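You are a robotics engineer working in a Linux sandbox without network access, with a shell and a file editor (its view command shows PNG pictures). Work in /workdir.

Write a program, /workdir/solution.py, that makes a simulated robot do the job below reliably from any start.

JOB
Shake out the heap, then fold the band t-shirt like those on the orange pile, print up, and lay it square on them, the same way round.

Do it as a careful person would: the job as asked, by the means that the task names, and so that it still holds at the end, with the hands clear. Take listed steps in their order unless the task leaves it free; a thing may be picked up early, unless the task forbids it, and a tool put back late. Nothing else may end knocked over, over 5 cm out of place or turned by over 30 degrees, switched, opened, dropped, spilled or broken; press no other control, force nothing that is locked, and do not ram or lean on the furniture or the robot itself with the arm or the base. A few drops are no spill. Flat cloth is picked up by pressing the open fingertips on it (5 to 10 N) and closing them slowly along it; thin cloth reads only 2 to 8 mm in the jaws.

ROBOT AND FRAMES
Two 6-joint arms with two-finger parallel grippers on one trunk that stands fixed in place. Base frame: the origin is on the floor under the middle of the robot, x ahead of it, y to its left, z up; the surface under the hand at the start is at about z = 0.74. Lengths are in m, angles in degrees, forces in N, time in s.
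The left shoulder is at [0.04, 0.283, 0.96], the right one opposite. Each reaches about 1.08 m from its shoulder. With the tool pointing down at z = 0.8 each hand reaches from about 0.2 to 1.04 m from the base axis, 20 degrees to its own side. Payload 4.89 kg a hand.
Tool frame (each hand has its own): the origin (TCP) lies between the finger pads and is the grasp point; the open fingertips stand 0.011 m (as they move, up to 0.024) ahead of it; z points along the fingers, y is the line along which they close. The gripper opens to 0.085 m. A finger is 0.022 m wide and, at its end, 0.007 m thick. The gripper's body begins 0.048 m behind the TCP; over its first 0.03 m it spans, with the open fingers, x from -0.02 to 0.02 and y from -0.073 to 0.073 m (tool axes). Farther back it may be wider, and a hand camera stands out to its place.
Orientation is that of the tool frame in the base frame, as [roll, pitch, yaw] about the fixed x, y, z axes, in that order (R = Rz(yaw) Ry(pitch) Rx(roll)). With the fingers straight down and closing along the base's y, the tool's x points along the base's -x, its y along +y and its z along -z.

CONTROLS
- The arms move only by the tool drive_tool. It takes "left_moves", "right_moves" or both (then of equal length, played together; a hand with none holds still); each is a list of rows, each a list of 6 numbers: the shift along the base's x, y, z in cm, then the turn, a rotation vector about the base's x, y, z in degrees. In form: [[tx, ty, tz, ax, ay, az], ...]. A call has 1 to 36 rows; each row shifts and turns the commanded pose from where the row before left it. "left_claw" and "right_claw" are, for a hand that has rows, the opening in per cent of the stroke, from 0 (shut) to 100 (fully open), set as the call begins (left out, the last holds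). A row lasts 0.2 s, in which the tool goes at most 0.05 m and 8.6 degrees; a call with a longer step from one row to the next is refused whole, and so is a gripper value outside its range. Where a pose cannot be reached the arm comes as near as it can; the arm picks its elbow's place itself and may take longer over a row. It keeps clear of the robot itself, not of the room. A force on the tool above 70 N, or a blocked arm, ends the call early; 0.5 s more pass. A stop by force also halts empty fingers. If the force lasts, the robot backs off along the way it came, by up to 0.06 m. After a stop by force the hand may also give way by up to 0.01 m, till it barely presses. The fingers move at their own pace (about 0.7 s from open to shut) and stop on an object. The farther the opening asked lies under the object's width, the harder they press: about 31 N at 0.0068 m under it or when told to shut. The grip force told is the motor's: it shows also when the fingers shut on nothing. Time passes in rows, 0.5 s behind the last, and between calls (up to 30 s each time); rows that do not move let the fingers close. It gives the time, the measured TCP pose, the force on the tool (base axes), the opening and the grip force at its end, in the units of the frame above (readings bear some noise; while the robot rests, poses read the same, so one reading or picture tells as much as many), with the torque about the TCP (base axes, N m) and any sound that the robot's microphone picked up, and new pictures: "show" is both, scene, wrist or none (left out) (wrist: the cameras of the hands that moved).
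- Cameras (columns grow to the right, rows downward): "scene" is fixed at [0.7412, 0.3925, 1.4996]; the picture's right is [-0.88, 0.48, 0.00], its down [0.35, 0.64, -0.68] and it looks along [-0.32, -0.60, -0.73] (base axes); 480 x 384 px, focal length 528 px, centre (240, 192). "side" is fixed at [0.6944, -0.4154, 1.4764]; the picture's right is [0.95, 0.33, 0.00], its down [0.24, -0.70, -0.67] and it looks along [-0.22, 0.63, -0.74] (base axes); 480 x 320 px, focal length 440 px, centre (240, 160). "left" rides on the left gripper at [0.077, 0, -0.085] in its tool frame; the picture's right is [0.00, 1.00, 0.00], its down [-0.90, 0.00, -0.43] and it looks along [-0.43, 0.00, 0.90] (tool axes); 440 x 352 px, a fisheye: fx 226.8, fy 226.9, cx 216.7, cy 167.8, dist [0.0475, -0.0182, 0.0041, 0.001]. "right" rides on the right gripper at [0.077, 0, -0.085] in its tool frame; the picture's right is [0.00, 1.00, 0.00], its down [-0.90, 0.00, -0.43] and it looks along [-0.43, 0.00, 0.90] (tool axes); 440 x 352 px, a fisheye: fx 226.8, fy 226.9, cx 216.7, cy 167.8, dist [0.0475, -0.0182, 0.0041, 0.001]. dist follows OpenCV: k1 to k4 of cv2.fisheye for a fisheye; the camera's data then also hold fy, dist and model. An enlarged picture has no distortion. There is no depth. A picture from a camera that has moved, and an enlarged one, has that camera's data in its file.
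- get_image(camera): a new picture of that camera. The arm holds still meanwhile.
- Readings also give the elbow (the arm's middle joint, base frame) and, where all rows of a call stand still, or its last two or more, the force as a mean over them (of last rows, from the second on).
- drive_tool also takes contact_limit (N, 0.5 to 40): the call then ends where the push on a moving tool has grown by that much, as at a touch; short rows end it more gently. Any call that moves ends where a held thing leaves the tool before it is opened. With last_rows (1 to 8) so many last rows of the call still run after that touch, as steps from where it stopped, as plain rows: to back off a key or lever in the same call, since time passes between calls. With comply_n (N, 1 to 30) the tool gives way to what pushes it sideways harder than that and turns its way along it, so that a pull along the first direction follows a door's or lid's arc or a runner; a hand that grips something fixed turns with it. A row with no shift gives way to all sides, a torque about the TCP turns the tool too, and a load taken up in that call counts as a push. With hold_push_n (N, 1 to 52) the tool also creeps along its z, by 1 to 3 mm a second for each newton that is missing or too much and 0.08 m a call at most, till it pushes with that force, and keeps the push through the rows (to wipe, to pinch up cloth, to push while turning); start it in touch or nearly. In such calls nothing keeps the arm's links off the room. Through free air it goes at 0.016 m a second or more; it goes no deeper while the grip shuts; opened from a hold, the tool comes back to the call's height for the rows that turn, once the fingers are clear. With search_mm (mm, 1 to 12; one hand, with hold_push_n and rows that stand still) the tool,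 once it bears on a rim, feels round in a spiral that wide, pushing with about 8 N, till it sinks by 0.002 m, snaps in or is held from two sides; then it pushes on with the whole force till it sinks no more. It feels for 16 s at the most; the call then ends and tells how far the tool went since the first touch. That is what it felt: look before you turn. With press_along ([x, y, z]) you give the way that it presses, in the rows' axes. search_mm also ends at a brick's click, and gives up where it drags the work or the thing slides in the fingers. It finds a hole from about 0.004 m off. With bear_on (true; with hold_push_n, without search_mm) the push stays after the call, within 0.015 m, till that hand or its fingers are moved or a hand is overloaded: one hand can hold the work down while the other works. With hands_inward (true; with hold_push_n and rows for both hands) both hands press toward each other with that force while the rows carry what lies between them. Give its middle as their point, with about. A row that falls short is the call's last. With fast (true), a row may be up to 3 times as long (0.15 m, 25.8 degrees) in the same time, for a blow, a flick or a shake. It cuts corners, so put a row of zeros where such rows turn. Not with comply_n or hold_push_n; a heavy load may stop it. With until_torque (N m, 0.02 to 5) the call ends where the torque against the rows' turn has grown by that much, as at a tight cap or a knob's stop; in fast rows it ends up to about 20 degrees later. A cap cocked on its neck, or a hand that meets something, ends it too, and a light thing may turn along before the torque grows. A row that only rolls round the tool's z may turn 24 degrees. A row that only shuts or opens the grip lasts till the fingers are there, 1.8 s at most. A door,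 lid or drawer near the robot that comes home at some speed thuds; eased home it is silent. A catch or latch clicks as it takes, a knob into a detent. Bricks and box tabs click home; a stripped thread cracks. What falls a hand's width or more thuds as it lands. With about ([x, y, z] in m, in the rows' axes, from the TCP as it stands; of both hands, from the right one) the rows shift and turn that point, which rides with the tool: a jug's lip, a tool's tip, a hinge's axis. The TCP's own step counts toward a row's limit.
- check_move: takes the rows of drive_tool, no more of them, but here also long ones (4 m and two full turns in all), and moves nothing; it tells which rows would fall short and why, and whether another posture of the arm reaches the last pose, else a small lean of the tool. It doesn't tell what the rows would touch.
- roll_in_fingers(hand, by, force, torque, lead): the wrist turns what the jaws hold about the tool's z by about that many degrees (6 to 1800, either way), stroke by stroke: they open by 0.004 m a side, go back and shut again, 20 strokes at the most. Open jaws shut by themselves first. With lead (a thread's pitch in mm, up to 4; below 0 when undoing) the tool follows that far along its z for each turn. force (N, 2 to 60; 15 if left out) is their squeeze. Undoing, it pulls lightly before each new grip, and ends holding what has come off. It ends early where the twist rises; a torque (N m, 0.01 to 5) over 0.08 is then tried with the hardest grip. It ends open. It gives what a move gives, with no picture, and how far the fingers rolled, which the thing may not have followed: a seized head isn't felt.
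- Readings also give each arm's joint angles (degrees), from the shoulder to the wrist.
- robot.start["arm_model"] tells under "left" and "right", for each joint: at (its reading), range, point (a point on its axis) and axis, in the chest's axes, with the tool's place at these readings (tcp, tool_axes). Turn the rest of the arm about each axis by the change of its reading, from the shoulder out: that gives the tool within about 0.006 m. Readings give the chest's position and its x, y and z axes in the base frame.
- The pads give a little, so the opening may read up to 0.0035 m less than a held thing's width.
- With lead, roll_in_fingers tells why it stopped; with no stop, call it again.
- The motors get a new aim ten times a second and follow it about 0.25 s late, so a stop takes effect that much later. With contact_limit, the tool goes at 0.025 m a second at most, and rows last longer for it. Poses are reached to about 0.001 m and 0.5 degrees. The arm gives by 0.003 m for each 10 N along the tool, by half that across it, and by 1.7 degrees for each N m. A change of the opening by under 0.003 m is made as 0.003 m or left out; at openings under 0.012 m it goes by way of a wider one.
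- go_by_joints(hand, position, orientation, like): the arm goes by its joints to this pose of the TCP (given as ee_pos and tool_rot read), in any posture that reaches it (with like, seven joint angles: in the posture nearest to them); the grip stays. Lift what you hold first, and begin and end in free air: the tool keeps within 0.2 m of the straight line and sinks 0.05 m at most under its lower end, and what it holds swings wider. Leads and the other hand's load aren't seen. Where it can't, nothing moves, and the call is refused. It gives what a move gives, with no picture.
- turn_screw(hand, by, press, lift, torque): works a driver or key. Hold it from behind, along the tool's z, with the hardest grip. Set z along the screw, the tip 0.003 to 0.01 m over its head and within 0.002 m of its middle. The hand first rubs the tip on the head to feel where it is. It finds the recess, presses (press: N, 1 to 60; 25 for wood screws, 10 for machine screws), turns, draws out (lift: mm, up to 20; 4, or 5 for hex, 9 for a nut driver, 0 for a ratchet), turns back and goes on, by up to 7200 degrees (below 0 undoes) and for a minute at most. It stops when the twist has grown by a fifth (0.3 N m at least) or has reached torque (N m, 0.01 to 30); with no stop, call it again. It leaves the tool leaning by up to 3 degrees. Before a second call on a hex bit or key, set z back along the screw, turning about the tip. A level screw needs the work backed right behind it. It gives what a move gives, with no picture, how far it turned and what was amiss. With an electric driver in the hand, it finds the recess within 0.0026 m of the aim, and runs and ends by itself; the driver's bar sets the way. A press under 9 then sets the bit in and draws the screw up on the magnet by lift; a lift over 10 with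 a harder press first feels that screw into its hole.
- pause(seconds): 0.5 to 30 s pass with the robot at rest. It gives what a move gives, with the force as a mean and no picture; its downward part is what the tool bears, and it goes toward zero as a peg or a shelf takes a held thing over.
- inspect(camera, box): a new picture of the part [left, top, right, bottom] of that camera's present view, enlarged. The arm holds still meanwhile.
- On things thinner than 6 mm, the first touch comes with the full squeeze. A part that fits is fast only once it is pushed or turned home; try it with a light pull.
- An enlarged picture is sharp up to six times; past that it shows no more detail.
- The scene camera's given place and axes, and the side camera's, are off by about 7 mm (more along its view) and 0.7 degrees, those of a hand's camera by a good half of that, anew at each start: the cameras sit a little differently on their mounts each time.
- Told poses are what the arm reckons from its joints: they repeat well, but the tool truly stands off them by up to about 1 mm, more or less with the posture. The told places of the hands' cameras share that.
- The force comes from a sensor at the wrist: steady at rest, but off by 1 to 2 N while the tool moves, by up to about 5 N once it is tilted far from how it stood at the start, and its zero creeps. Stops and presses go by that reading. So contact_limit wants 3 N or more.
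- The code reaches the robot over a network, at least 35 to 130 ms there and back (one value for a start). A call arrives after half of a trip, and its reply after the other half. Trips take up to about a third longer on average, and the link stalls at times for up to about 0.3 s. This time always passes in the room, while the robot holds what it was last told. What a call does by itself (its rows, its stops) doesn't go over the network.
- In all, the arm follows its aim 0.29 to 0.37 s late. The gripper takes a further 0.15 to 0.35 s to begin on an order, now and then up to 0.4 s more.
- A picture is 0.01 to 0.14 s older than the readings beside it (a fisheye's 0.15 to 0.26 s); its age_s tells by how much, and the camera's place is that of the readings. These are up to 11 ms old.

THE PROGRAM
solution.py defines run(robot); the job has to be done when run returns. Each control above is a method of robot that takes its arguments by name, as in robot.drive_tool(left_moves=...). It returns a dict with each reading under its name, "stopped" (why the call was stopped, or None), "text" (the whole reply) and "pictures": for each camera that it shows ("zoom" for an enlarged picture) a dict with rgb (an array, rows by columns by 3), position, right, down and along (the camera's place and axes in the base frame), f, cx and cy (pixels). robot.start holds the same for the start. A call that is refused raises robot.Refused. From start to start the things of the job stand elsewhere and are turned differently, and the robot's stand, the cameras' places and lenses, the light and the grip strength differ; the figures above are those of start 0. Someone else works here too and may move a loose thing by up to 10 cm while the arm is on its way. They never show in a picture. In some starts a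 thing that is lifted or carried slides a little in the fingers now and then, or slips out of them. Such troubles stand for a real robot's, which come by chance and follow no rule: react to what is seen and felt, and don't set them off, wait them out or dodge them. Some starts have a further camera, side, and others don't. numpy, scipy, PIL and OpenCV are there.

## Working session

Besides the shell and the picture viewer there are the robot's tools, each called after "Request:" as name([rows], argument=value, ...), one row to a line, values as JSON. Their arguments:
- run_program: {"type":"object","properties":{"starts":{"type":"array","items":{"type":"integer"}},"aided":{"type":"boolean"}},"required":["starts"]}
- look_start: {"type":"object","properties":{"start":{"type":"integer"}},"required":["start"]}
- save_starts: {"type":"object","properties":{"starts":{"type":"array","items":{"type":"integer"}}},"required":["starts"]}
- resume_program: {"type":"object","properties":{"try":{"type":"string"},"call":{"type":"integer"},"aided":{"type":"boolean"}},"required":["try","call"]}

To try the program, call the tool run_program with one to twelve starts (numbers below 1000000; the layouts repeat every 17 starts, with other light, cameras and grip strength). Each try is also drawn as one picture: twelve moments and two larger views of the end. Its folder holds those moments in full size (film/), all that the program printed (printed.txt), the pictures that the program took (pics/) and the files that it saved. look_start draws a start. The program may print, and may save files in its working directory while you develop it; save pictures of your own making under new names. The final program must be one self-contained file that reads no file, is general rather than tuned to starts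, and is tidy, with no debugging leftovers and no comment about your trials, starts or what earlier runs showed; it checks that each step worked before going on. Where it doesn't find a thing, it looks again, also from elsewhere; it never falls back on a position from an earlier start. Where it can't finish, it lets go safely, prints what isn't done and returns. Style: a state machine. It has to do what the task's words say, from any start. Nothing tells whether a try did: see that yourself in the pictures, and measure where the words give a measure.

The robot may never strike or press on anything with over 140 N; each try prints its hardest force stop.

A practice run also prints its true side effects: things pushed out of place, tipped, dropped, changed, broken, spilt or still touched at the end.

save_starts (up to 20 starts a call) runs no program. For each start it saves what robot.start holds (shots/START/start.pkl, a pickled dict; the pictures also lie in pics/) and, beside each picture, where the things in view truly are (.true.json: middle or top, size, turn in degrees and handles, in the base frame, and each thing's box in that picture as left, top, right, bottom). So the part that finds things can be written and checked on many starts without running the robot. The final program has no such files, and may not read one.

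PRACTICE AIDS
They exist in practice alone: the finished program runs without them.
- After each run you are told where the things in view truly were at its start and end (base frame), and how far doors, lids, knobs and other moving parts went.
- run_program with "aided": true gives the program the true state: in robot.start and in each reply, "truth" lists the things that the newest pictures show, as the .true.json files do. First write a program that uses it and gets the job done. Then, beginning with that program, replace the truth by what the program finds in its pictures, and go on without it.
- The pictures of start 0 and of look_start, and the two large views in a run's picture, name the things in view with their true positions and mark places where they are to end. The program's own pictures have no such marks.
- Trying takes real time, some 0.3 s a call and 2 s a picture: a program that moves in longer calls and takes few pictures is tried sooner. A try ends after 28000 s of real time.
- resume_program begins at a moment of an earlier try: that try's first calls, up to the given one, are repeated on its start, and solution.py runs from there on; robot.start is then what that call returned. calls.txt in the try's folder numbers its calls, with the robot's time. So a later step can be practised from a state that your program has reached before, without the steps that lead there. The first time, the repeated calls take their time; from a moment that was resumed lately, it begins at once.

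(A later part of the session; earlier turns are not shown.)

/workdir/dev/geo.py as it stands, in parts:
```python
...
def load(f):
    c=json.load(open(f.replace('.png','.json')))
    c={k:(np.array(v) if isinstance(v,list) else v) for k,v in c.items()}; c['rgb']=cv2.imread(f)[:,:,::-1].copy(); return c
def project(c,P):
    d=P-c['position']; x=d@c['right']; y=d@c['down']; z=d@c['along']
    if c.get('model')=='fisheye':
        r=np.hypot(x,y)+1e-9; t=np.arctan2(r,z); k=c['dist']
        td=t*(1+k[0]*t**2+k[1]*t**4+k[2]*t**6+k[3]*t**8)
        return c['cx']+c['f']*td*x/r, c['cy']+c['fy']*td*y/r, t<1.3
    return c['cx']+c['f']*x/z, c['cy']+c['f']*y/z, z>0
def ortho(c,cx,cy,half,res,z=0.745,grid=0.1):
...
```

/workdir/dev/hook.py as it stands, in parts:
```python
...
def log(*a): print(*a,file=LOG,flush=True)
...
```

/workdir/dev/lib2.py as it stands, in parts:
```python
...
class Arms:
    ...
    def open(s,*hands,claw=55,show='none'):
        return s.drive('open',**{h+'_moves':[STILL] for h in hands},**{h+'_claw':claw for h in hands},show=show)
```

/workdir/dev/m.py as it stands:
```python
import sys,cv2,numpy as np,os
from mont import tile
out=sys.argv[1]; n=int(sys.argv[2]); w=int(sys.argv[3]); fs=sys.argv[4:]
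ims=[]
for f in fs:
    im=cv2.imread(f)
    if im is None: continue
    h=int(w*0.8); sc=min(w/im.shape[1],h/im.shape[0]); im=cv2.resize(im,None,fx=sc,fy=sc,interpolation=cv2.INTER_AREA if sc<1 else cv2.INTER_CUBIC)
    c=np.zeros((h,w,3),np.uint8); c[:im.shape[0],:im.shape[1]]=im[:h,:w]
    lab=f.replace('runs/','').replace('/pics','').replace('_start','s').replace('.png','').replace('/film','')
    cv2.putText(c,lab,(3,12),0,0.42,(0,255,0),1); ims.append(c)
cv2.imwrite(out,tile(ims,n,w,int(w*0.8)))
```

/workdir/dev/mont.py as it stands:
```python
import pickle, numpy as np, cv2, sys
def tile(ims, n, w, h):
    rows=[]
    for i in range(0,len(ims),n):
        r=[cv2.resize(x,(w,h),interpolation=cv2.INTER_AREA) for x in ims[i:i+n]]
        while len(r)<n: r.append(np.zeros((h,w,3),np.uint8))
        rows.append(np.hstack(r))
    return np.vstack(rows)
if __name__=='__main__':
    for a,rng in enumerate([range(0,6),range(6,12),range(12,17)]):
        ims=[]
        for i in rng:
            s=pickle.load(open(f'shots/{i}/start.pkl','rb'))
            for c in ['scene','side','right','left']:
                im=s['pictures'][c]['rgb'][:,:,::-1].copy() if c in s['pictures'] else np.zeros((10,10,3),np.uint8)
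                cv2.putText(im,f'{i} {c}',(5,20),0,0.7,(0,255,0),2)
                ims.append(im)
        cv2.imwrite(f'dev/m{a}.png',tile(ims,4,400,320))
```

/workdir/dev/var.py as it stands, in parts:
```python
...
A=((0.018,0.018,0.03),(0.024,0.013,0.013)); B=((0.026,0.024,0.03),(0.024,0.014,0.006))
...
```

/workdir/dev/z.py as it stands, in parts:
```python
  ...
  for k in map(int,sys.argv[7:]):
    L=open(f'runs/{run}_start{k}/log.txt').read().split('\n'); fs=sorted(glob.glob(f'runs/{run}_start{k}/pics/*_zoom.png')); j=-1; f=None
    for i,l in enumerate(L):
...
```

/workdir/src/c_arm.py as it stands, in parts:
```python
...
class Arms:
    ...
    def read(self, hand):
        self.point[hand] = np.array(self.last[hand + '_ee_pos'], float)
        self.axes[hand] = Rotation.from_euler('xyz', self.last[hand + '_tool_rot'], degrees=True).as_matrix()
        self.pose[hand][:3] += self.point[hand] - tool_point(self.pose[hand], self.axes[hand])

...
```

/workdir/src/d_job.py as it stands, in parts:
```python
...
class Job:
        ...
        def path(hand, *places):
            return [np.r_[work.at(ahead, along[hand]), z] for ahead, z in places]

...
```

```bash
cd /workdir; cat > dev/f1.py <<'EOF'
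import sys,ast,numpy as np,math,re
# f1.py run tag starts : the shirt in the top slab's frame, from the truth logged last before the tag line
run,tag=sys.argv[1:3]
for k in sys.argv[3:]:
    T=P=None; best=None
    for l in open(f'runs/{run}_start{k}/log.txt'):
        if l.startswith('      T '): T=ast.literal_eval(l[8:])
        if l.startswith('      P '):
            p=ast.literal_eval(l[8:])
            if p['centre'][2]>0.76: P=p
        if l.startswith('   * '+tag): best=(T,P)
    if not best: print(k,'-'); continue
    T,P=best; a=math.radians(P['yaw']+90); A=np.array([[math.cos(a),math.sin(a)],[-math.sin(a),math.cos(a)]]); loc=lambda p:(np.array(p)[...,:2]-P['centre'][:2])@A.T*1000
    C=loc(T['corners']); o=[C[np.argmax(C@d)] for d in ((-1,1),(-1,-1),(1,1),(1,-1))]
    ang=math.degrees(math.atan2(*(o[2]+o[3]-o[0]-o[1])[::-1])); f=lambda p:'(%4d,%4d)'%tuple(p)
    print(f"{k:>3} mid{f(loc(T['centre']))} crease L{f(o[0])} R{f(o[1])} open L{f(o[2])} R{f(o[3])} neck{f(loc(T['neck']))} hem{f(loc(T['own_corners'][0]))}{f(loc(T['own_corners'][1]))} turn {ang:.0f} top {T['top_z']}")
EOF
python dev/f1.py 016 laid 0 2 4 5 6 7 8 10 12 15; echo; python dev/f1.py 016 final 0 2 4 5 6 7 8 10 12; for k in 0 2 4 5 6 7 8 10 12 15; do echo "== $k $(grep -E '\* (far|widths)' runs/016_start$k/log.txt | cut -c5- | tr '\n' ' ')"; grep -E '\* (pack|pile)' runs/016_start$k/log.txt | tail -3| cut -c5-110 | tr '\n' ' '; echo; done
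```

```text
  0 mid(   0, -20) crease L(-133, 142) R(-160,-140) open L( 176, 102) R( 160,-162) neck( 188, -49) hem( 154,  22)( 116, -65) turn -6 top 0.821
  2 mid(  -6,  -4) crease L(-148, 126) R(-158,-123) open L( 149, 109) R( 154,-137) neck( 157, -28) hem( 137,   1)( 136, -46) turn -3 top 0.82
  4 mid(   0,   1) crease L(-159, 137) R(-137,-145) open L( 165, 138) R( 169,-141) neck( 179,  -4) hem( 139,  32)( 153, -73) turn 0 top 0.816
  5 mid( -10, -12) crease L(-164, 129) R(-163,-145) open L( 142, 129) R( 154,-166) neck( 164, -45) hem( 134,  23)( 132, -56) turn -2 top 0.815
  6 mid(  -2,   0) crease L(-153, 129) R(-137,-141) open L( 162, 120) R( 161,-147) neck( 168, -21) hem( 149,  30)( 162,-125) turn -2 top 0.821
  7 mid( -16,   0) crease L(-161, 130) R(-164,-128) open L( 156, 123) R( 144,-132) neck( 148, -10) hem( 154,  21)( 123, -60) turn -1 top 0.82
  8 mid( -11,   5) crease L(-167, 136) R(-164,-128) open L( 139, 144) R( 144,-151) neck( 160, -21) hem( 133,  26)( 132, -39) turn -1 top 0.816
 10 mid(   0,  -1) crease L(-147, 125) R(-148,-131) open L( 168, 129) R( 166,-139) neck( 173, -21) hem( 160,  47)( 155, -78) turn -0 top 0.832
 12 mid( -14,   0) crease L(-165, 120) R(-157,-135) open L( 141, 137) R( 158,-130) neck( 161,  -8) hem( 143,  44)( 139, -84) turn 2 top 0.816
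 15 mid(  -9,  -3) crease L(-159, 132) R(-156,-137) open L( 152, 127) R( 146,-149) neck( 162, -13) hem( 151,  25)( 137, -44) turn -2 top 0.817

  0 mid(  -1, -17) crease L(-128, 150) R(-163,-134) open L( 178,  99) R( 155,-165) neck( 186, -52) hem( 152,  21)( 110, -67) turn -8 top 0.82
  2 mid(  -7,  -3) crease L(-150, 125) R(-157,-124) open L( 147, 113) R( 156,-135) neck( 157, -26) hem( 136,   3)( 136, -44) turn -2 top 0.82
  4 mid(   0,   0) crease L(-159, 137) R(-136,-145) open L( 165, 138) R( 168,-141) neck( 178,  -4) hem( 139,  32)( 152, -71) turn 0 top 0.817
  5 mid( -11, -13) crease L(-165, 128) R(-164,-147) open L( 142, 128) R( 151,-168) neck( 164, -46) hem( 134,  22)( 131, -57) turn -2 top 0.814
  6 mid(  -2,   2) crease L(-153, 130) R(-138,-136) open L( 162, 122) R( 162,-143) neck( 169, -18) hem( 149,  33)( 163,-120) turn -1 top 0.82
  7 mid( -15,   1) crease L(-160, 133) R(-165,-125) open L( 156, 126) R( 143,-128) neck( 147,  -8) hem( 154,  23)( 122, -58) turn -1 top 0.82
  8 mid( -11,   6) crease L(-167, 138) R(-164,-127) open L( 139, 145) R( 143,-150) neck( 160, -20) hem( 133,  28)( 132, -38) turn -1 top 0.816
 10 mid(  -1,   3) crease L(-146, 134) R(-151,-125) open L( 169, 132) R( 164,-136) neck( 172, -19) hem( 159,  50)( 153, -75) turn -1 top 0.826
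 12 mid( -14,   2) crease L(-164, 124) R(-159,-134) open L( 141, 139) R( 156,-129) neck( 160,  -7) hem( 141,  46)( 137, -82) turn 2 top 0.817
== 0  far -0.119 -0.121  widths [0.256, 0.262, 0.275, 0.269, 0.265, 0.263, 0.251] 
 pile [0.473 0.591] -17.8 0.343 0.272 shift [ 0.   -0.08] 0.08 place [0.675 0.201] -96.7  pack -93.1 0.349 0.292 0.878 [ 0.167 -0.011] 0.0084  pile [0.671 0.208] -92.6 0.348 0.272 
== 2  far -0.122 -0.111  widths [0.258, 0.256, 0.253, 0.256, 0.25, 0.25, 0.24] 
 pile [0.468 0.512] 0.7 0.344 0.274 shift [ 0.   -0.04] 0.04 place [0.687 0.276] -87.7  pack -94.1 0.338 0.266 0.903 [ 0.148 -0.008] 0.0097  pile [0.681 0.267] -84.8 0.35 0.277 
== 4  far -0.125 -0.102  widths [0.273, 0.28, 0.273, 0.267, 0.267, 0.267, 0.261] 
 pile [0.443 0.54 ] 10.1 0.342 0.273 shift [ 0.   -0.04] 0.047 place [0.664 0.222] -94.8  pack -95.2 0.34 0.293 0.916 [0.153 0.003] 0.0089  pile [0.662 0.23 ] -92.5 0.35 0.273 
== 5  far -0.132 -0.121  widths [0.259, 0.262, 0.275, 0.272, 0.269, 0.268, 0.257] 
 pile [0.483 0.367] -8.9 0.349 0.278 shift [0. 0.] 0.0 place [0.678 0.299] -83.0  pack -96.2 0.344 0.3 0.888 [ 0.151 -0.02 ] 0.0092  pile [0.67  0.307] -78.7 0.358 0.277 
== 6  far -0.126 -0.091  widths [0.28, 0.286, 0.277, 0.268, 0.267, 0.265, 0.258] 
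 pile [0.574 0.55 ] 7.0 0.351 0.279 shift [ 0.   -0.14] 0.14 place [0.657 0.331] -75.0  pack -94.9 0.334 0.292 0.919 [0.145 0.003] 0.0092  pile [0.657 0.309] -77.3 0.357 0.282 
== 7  far -0.104 -0.121  widths [0.252, 0.255, 0.258, 0.258, 0.252, 0.249, 0.234] 
 pile [0.463 0.698] -15.2 0.353 0.28 shift [ 0.   -0.18] 0.18 place [0.619 0.296] -86.7  pack -90.0 0.333 0.276 0.894 [ 0.149 -0.001] 0.0087  pile [0.616 0.293] -86.2 0.358 0.281 
== 8  far -0.099 -0.103  widths [0.258, 0.261, 0.261, 0.264, 0.264, 0.261, 0.24] 
 pile [0.494 0.67 ] -4.6 0.354 0.282 shift [ 0.   -0.16] 0.16 place [0.676 0.277] -86.7  pack -90.0 0.333 0.288 0.887 [0.15 0.  ] 0.0084  pile [0.677 0.278] -90.0 0.363 0.279 
== 10  far -0.118 -0.119  widths [0.264, 0.264, 0.261, 0.264, 0.267, 0.265, 0.258] 
 pile [0.522 0.649] 15.4 0.348 0.277 shift [-0.05 -0.22] 0.266 place [0.666 0.291] -87.4  pack -90.0 0.324 0.276 0.933 [ 0.133 -0.005] 0.0094  pile [0.661 0.274] -91.8 0.354 0.274 
== 12  far -0.107 -0.114  widths [0.258, 0.264, 0.267, 0.27, 0.27, 0.261, 0.261] 
 pile [0.451 0.674] -3.3 0.35 0.28 shift [ 0.   -0.16] 0.16 place [0.63  0.331] -80.9  pack -90.0 0.336 0.285 0.909 [0.143 0.   ] 0.0087  pile [0.631 0.317] -84.8 0.358 0.28 
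== 15  far -0.118 -0.112  widths [0.271, 0.274, 0.271, 0.274, 0.269, 0.265, 0.25] 
 pile [0.475 0.575] 18.0 0.352 0.279 shift [ 0.   -0.14] 0.14 place [0.688 0.246] -94.9  pack -97.7 0.334 0.296 0.922 [ 0.147 -0.001] 0.0093  pile [0.688 0.238] -99.2 0.358 0.28 
```

```bash
cd /workdir; grep -E '^      P |^\[(4[5-9]|[5-7][0-9])\]|\* (laid|final)' runs/016_start0/log.txt | tail -42 | sed "s/'name': 'folded band t-shirt', //; s/'size.*'yaw/'yaw/; s/, 'tilt.*//; s/op [0-9.]* ff [0-9.]*//g; s/clk [0-9.]* ([+0-9.]*) real [0-9]*//" | cut -c1-190; cat runs/016_start0/printed.txt | tail -3
```

```text
[47] fetch_pile/move_pile/push_pile n4  | l [0.5273, 0.762, 0.7573] F[-0.1, -0.2, -0.2]  
[48] fetch_pile/move_pile/push_pile n9  | l [0.5, 0.6766, 0.757] F[-0.9, 0.1, -0.1]  
[49] fetch_pile/move_pile/push_pile n2  | l [0.5094, 0.7056, 0.9434] F[-1.0, -0.2, -0.6]  
[50] fetch_pile/move_pile/swing_pile n10  | l [0.5069, 0.6943, 0.9162] F[-0.6, 0.0, 0.1]  | r [0.3062, 0.1486, 0.9039] F[0.0, -1.3, -1.3]  
[51] fetch_pile/move_pile/swing_pile n13  | l [0.4968, 0.6623, 0.7567] F[0.1, 0.5, 0.1]  | r [0.4022, 0.3677, 0.7561] F[0.4, -2.7, 1.4]  
[52] fetch_pile/move_pile/swing_pile/squeeze_and_carry n27  | l [0.8302, 0.1761, 0.7559] F[-0.2, 0.1, 0.3]  | r [0.52, 0.2262, 0.7558] F[-1.6, 0.7, -0.6]  
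[53] fetch_pile/move_pile/swing_pile n17  | l [0.8615, 0.1789, 0.9171] F[-0.2, -0.1, -0.1]  | r [0.374, 0.0478, 0.9045] F[0.0, -1.2, -2.1]  
[54] carry n6  | l [0.6328, -0.0056, 1.2234] F[-0.2, 0.4, -0.2]  | r [0.3952, -0.183, 0.925] F[-0.3, -0.8, -1.7]  
[55] carry/dbg inspect
[56] carry/pinch_end n4  | l [0.7572, -0.0678, 0.9651] F[-0.3, 0.0, -0.3]  | r [0.3907, -0.148, 0.9054] F[-0.5, -0.6, -2.0]  
[57] carry/pinch_end/pinch n2  | l [0.7577, -0.0675, 0.8344] F[-0.4, -0.4, 0.3]  | r [0.5238, -0.0426, 0.8356] F[0.0, -1.0, -1.9]  
      P {'centre': [0.675, 0.207, 0.769], 'yaw': 178.0
      P {'centre': [0.672, 0.194, 0.749], 'yaw': 177.0
[58] carry/pinch_end/pinch n4  | l [0.7579, -0.0703, 0.7695] F[-0.7, -1.1, 9.9]  | r [0.5251, -0.0434, 0.7708] F[-0.6, -1.8, 6.9]  
[59] carry/pinch_end/pinch/claws n1  | l [0.759, -0.0697, 0.7728] F[-0.4, 0.1, 16.0]  | r [0.5261, -0.0442, 0.773] F[2.9, -2.2, 12.1]  
[60] carry check_move every row is in reach
[61] carry n17  | l [0.7905, 0.3261, 0.8263] F[-0.3, -0.3, 0.1]  | r [0.5594, 0.3451, 0.8291] F[0.0, -1.6, -2.1]  
[62] carry/withdraw/release/claws n1  | l [0.7905, 0.3259, 0.8264] F[-0.2, -0.4, 0.1]  | r [0.5595, 0.3449, 0.8291] F[-0.1, -0.9, -2.4]  
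[63] carry/withdraw n3  | l [0.793, 0.3763, 0.8516] F[-0.5, -0.4, -0.1]  | r [0.5617, 0.3948, 0.8538] F[0.1, -0.9, -1.8]  
[64] carry/withdraw n3  | l [0.7935, 0.3759, 0.9513] F[-0.5, 0.0, 0.4]  | r [0.4569, 0.2255, 0.8959] F[-0.2, -0.9, -2.4]  
[65] check n5  | l [0.6575, 0.2081, 1.1928] F[-0.7, -0.1, -0.6]  | r [0.3681, -0.0998, 0.926] F[0.0, -1.0, -1.7]  
      P {'centre': [0.675, 0.207, 0.769], 'yaw': 178.0
      P {'centre': [0.672, 0.194, 0.749], 'yaw': 177.0
   * laid [0.671 0.208] -92.6
[66] check/dbg inspect
      P {'centre': [0.675, 0.207, 0.769], 'yaw': 178.0
      P {'centre': [0.672, 0.194, 0.749], 'yaw': 177.0
[67] tidy/return_pile/swing_pile n4  | l [0.858, 0.1988, 0.9168] F[-0.1, 0.1, 0.3]  | r [0.3689, 0.0416, 0.9063] F[0.4, -1.3, -2.0]  
[68] tidy/return_pile/swing_pile n16  | l [0.8259, 0.2005, 0.7576] F[3.7, -1.5, 1.4]  | r [0.5165, 0.2138, 0.7572] F[-1.2, -0.3, -0.5]  
[69] tidy/return_pile/swing_pile/squeeze_and_carry n26  | l [0.4925, 0.6676, 0.7571] F[0.4, -0.4, -0.5]  | r [0.4054, 0.3612, 0.7575] F[0.2, -2.4, -0.1]  
[70] tidy/return_pile/swing_pile n13  | l [0.5058, 0.6947, 0.9162] F[0.0, -0.3, -0.1]  | r [0.3057, 0.1486, 0.9055] F[0.2, -1.1, -1.7]  
[71] tidy/return_pile/push_pile n8  | r [0.4497, -0.6192, 1.1431] F[-0.1, -0.8, -0.2]  
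[72] tidy/return_pile/push_pile n5  | l [0.3889, 0.3352, 0.9235] F[-0.1, -0.4, 0.6]  
[73] tidy/return_pile/push_pile n4  | l [0.3924, 0.344, 0.7569] F[0.5, 0.3, 0.8]  
[74] tidy/return_pile/push_pile n9  | l [0.4209, 0.4301, 0.7571] F[0.0, 0.1, 0.4]  
[75] tidy/return_pile/push_pile n2  | l [0.4111, 0.4009, 0.9436] F[-1.0, -0.5, 0.1]  
[76] tidy n1  | r [0.4499, -0.6197, 1.1428] F[-0.2, -0.6, -0.5]  
[77] tidy n5  | l [0.4604, 0.5954, 1.1925] F[-0.1, -0.2, 0.3]  
      P {'centre': [0.498, 0.591, 0.769], 'yaw': -110.0
   * final [-0.157 -0.156] [0.235 0.168] [ 0.011 -0.003] 0.0088 [0.473 0.591] -17.8
[78] tidy/dbg inspect
      P {'centre': [0.498, 0.591, 0.769], 'yaw': -110.0
final [-0.157 -0.156] [0.235 0.168] [ 0.011 -0.003] 0.0088 [0.473 0.591] -17.8
```

View /workdir/runs/016_start0/film.png

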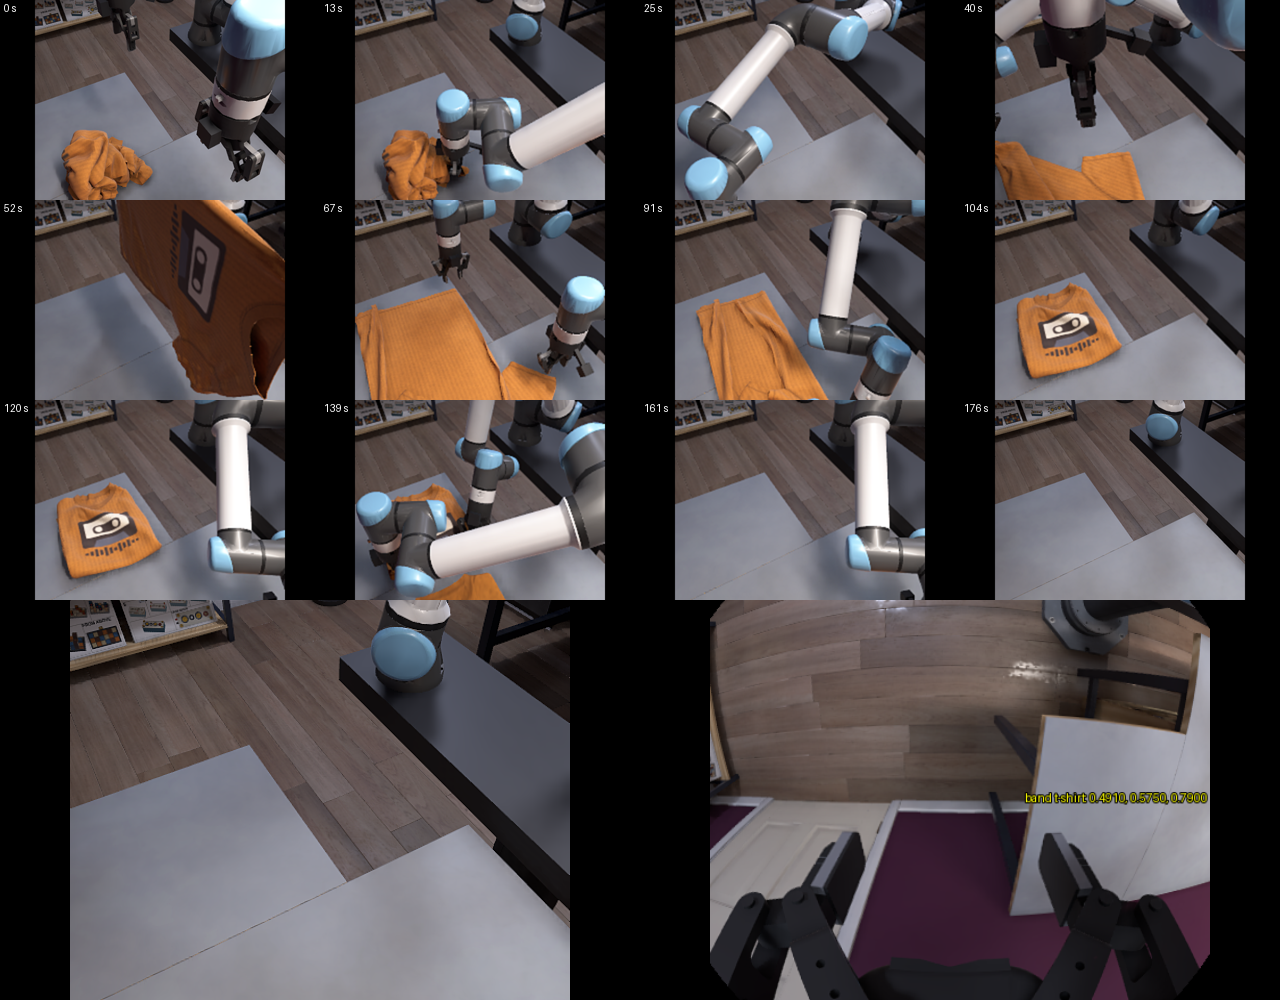

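```bash
cd /workdir; ls runs/016_start0/pics/*left.png | tr '\n' ' '; python - <<'EOF'
import sys; sys.path.insert(0,'/workdir/dev')
from geo import *
ims=[ortho(load(f'/workdir/runs/016_start0/pics/{n}.png'),0.5,0.62,0.4,0.0016,0.77) for n in ('002_left','077_left')]
import glob
c=load('/workdir/runs/016_start0/pics/078_zoom.png'); ims.append(ortho(c,0.5,0.6,0.25,0.001,0.77))
cv2.imwrite('/tmp/a.png',np.hstack([i[:500,:500] for i in ims]))
EOF
head -12 runs/016_start0/log.txt | grep -E '^      P' | cut -c1-150; cat start0/pics/000_*.true.json 2>/dev/null | head -c 600
```

```text
runs/016_start0/pics/000_left.png runs/016_start0/pics/001_left.png runs/016_start0/pics/002_left.png runs/016_start0/pics/005_left.png runs/016_start0/pics/010_left.png runs/016_start0/pics/021_left.png runs/016_start0/pics/023_left.png runs/016_start0/pics/034_left.png runs/016_start0/pics/036_left.png runs/016_start0/pics/043_left.png runs/016_start0/pics/047_left.png runs/016_start0/pics/057_left.png runs/016_start0/pics/072_left.png runs/016_start0/pics/075_left.png runs/016_start0/pics/085_left.png runs/016_start0/pics/099_left.png       P {'name': 'folded band t-shirt', 'centre': [0.483, 0.584, 0.769], 'size': [0.286, 0.372, 0.02], 'yaw': -107.0, 'tilt': 0, 'foot_top_z': [0.76, 
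      P {'name': 'folded band t-shirt', 'centre': [0.497, 0.593, 0.749], 'size': [0.286, 0.372, 0.02], 'yaw': -110.0, 'tilt': 0, 'foot_top_z': [0.736,Traceback (most recent call last):
  File "<stdin>", line 3, in <module>
  File "/workdir/dev/geo.py", line 3, in load
    c=json.load(open(f.replace('.png','.json')))
                ~~~~^^^^^^^^^^^^^^^^^^^^^^^^^^^
FileNotFoundError: [Errno 2] No such file or directory: '/workdir/runs/016_start0/pics/077_left.json'
```

View /tmp/a.png

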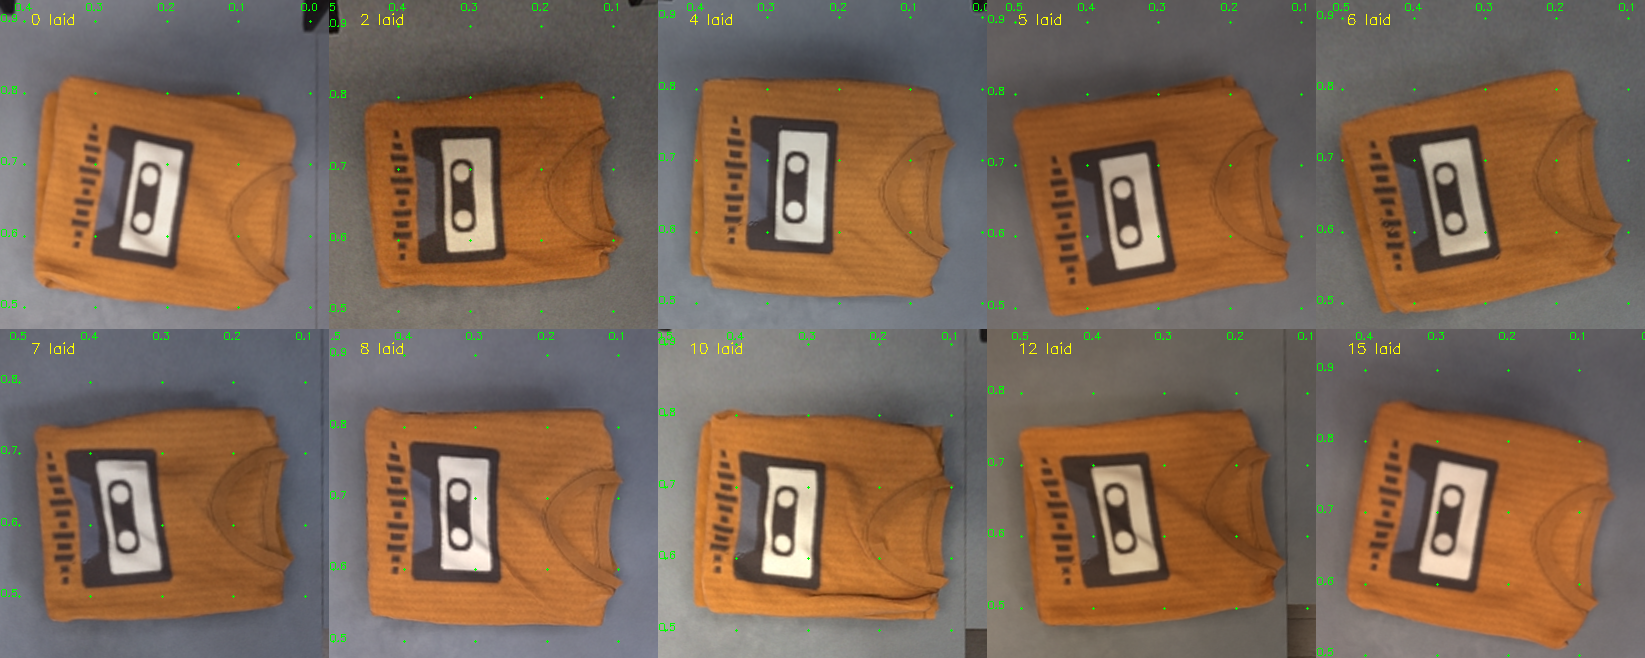

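```bash
cd /workdir; python dev/m.py /tmp/a.png 3 520 runs/016_start0/pics/001_left.png runs/016_start0/pics/002_left.png runs/016_start0/pics/099_left.png; grep -n '' runs/016_start0/calls.txt | sed -n '1,8p' | cut -c1-160
```

```text
1:1 1.8 s drive_tool
2:2 4.3 s drive_tool
3:3 6.4 s drive_tool
4:4 8.7 s drive_tool
5:5 10.7 s drive_tool
6:6 12.8 s drive_tool
7:7 15.7 s drive_tool
8:8 19.4 s drive_tool
```

View /tmp/a.png

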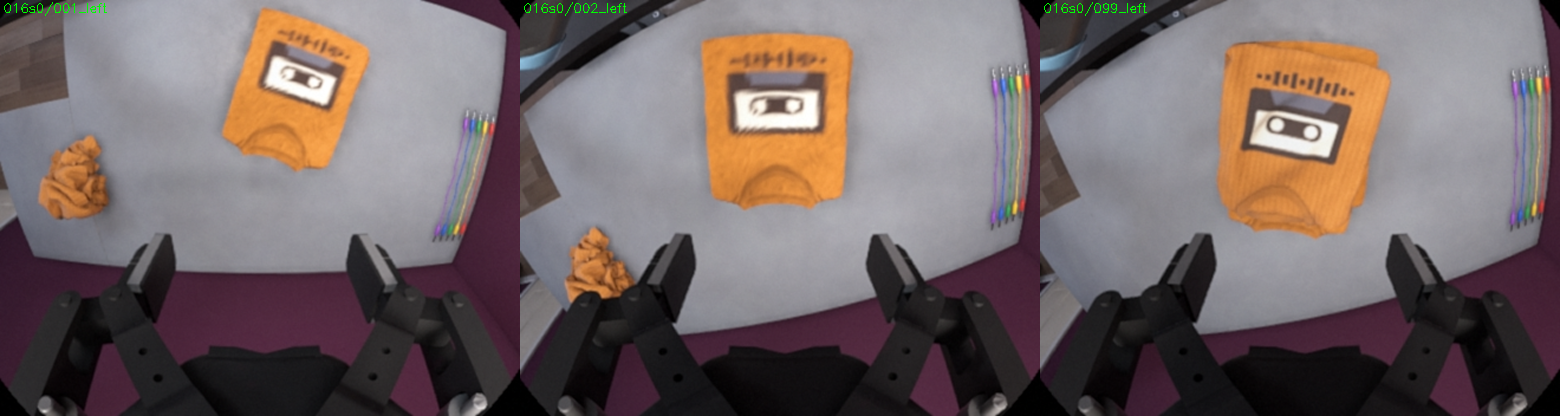

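```bash
cd /workdir; cat > dev/z2.py <<'EOF'
import sys,cv2,numpy as np,glob,re
from geo import *
from mont import tile
# z2.py out ncols run idx half res starts : strip zoom (idx) and pack zoom (idx+1), with the planned strip axis drawn
out=sys.argv[1]; n=int(sys.argv[2]); run=sys.argv[3]; ims=[]
for k in map(int,sys.argv[4:]):
    t=open(f'runs/{run}_start{k}/log.txt').read(); fs=sorted(glob.glob(f'runs/{run}_start{k}/pics/*_zoom.png'))
    m=re.search(r'shift ([\d.]+) lead.*strip \[ *([-\d.]+) +([-\d.]+) *\] ([-\d.]+)',t)
    if not m: continue
    sh,x,y,a=map(float,m.groups()); d=np.array([np.cos(np.radians(a)),np.sin(np.radians(a))]); l=np.array([-d[1],d[0]]); o=np.array([x,y]); res=0.0016
    j=t[:m.start()].count('dbg inspect')-1; row=[]
    for f,s0,s1,sft,z in ((fs[j],0.03,-0.72,0,0.75),(fs[j+1],-0.3,-0.73,sh,0.757)):
        c=load(f); S,A=np.meshgrid(np.arange(s0,s1,-res),np.arange(-0.18,0.18,res)); P=o+(S+sft)[...,None]*d+A[...,None]*l
        u,v,ok=project(c,np.dstack([P,np.full(S.shape,z)])); im=cv2.remap(c['rgb'],u.astype('f'),v.astype('f'),cv2.INTER_CUBIC)[...,::-1].copy()
        for b in (-0.135,0,0.135):
            for s in np.arange(0,-0.7,-0.3445/4): cv2.circle(im,(int((s0-s)/res),int((b+0.18)/res)),1,(0,255,0),-1)
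        row.append(im)
    im=np.hstack(row); cv2.putText(im,f'{k}',(3,14),0,0.5,(0,255,255),1); ims.append(im)
cv2.imwrite(out,tile(ims,n,ims[0].shape[1],ims[0].shape[0]))
EOF
python dev/z2.py /tmp/a.png 2 016 0 2 5 4 7 6 12 8 15 10 ; for k in 0 5 7 12 15 2 4 6 8 10; do echo $k $(grep -E 'fold_length/pinch_end/pinch/claws' runs/016_start$k/log.txt | grep -oE 'op [0-9.]+' | tr '\n' ' ') $(grep -oE 'shift [0-9.]+ lead [0-9.]+' runs/016_start$k/log.txt); done
```

```text
0 op 0.0027 op 0.0048 shift 0.04 lead 0.04
5 op 0.0044 op 0.0029 shift 0.25 lead 0.25
7 op 0.004 op 0.0036 shift 0.03 lead 0.03
12 op 0.0042 op 0.0049 shift 0.03 lead 0.03
15 op 0.0036 op 0.0027 shift 0.1 lead 0.1
2 op 0.004 op 0.004 shift 0.18 lead 0.18
4 op 0.0033 op 0.0033 shift 0.1 lead 0.1
6 op 0.004 op 0.0036 shift 0.27 lead 0.27
8 op 0.0 op 0.0036 op 0.0028 shift 0.05 lead 0.05
10 op 0.0029 op 0.0036 shift 0.03 lead 0.03
```

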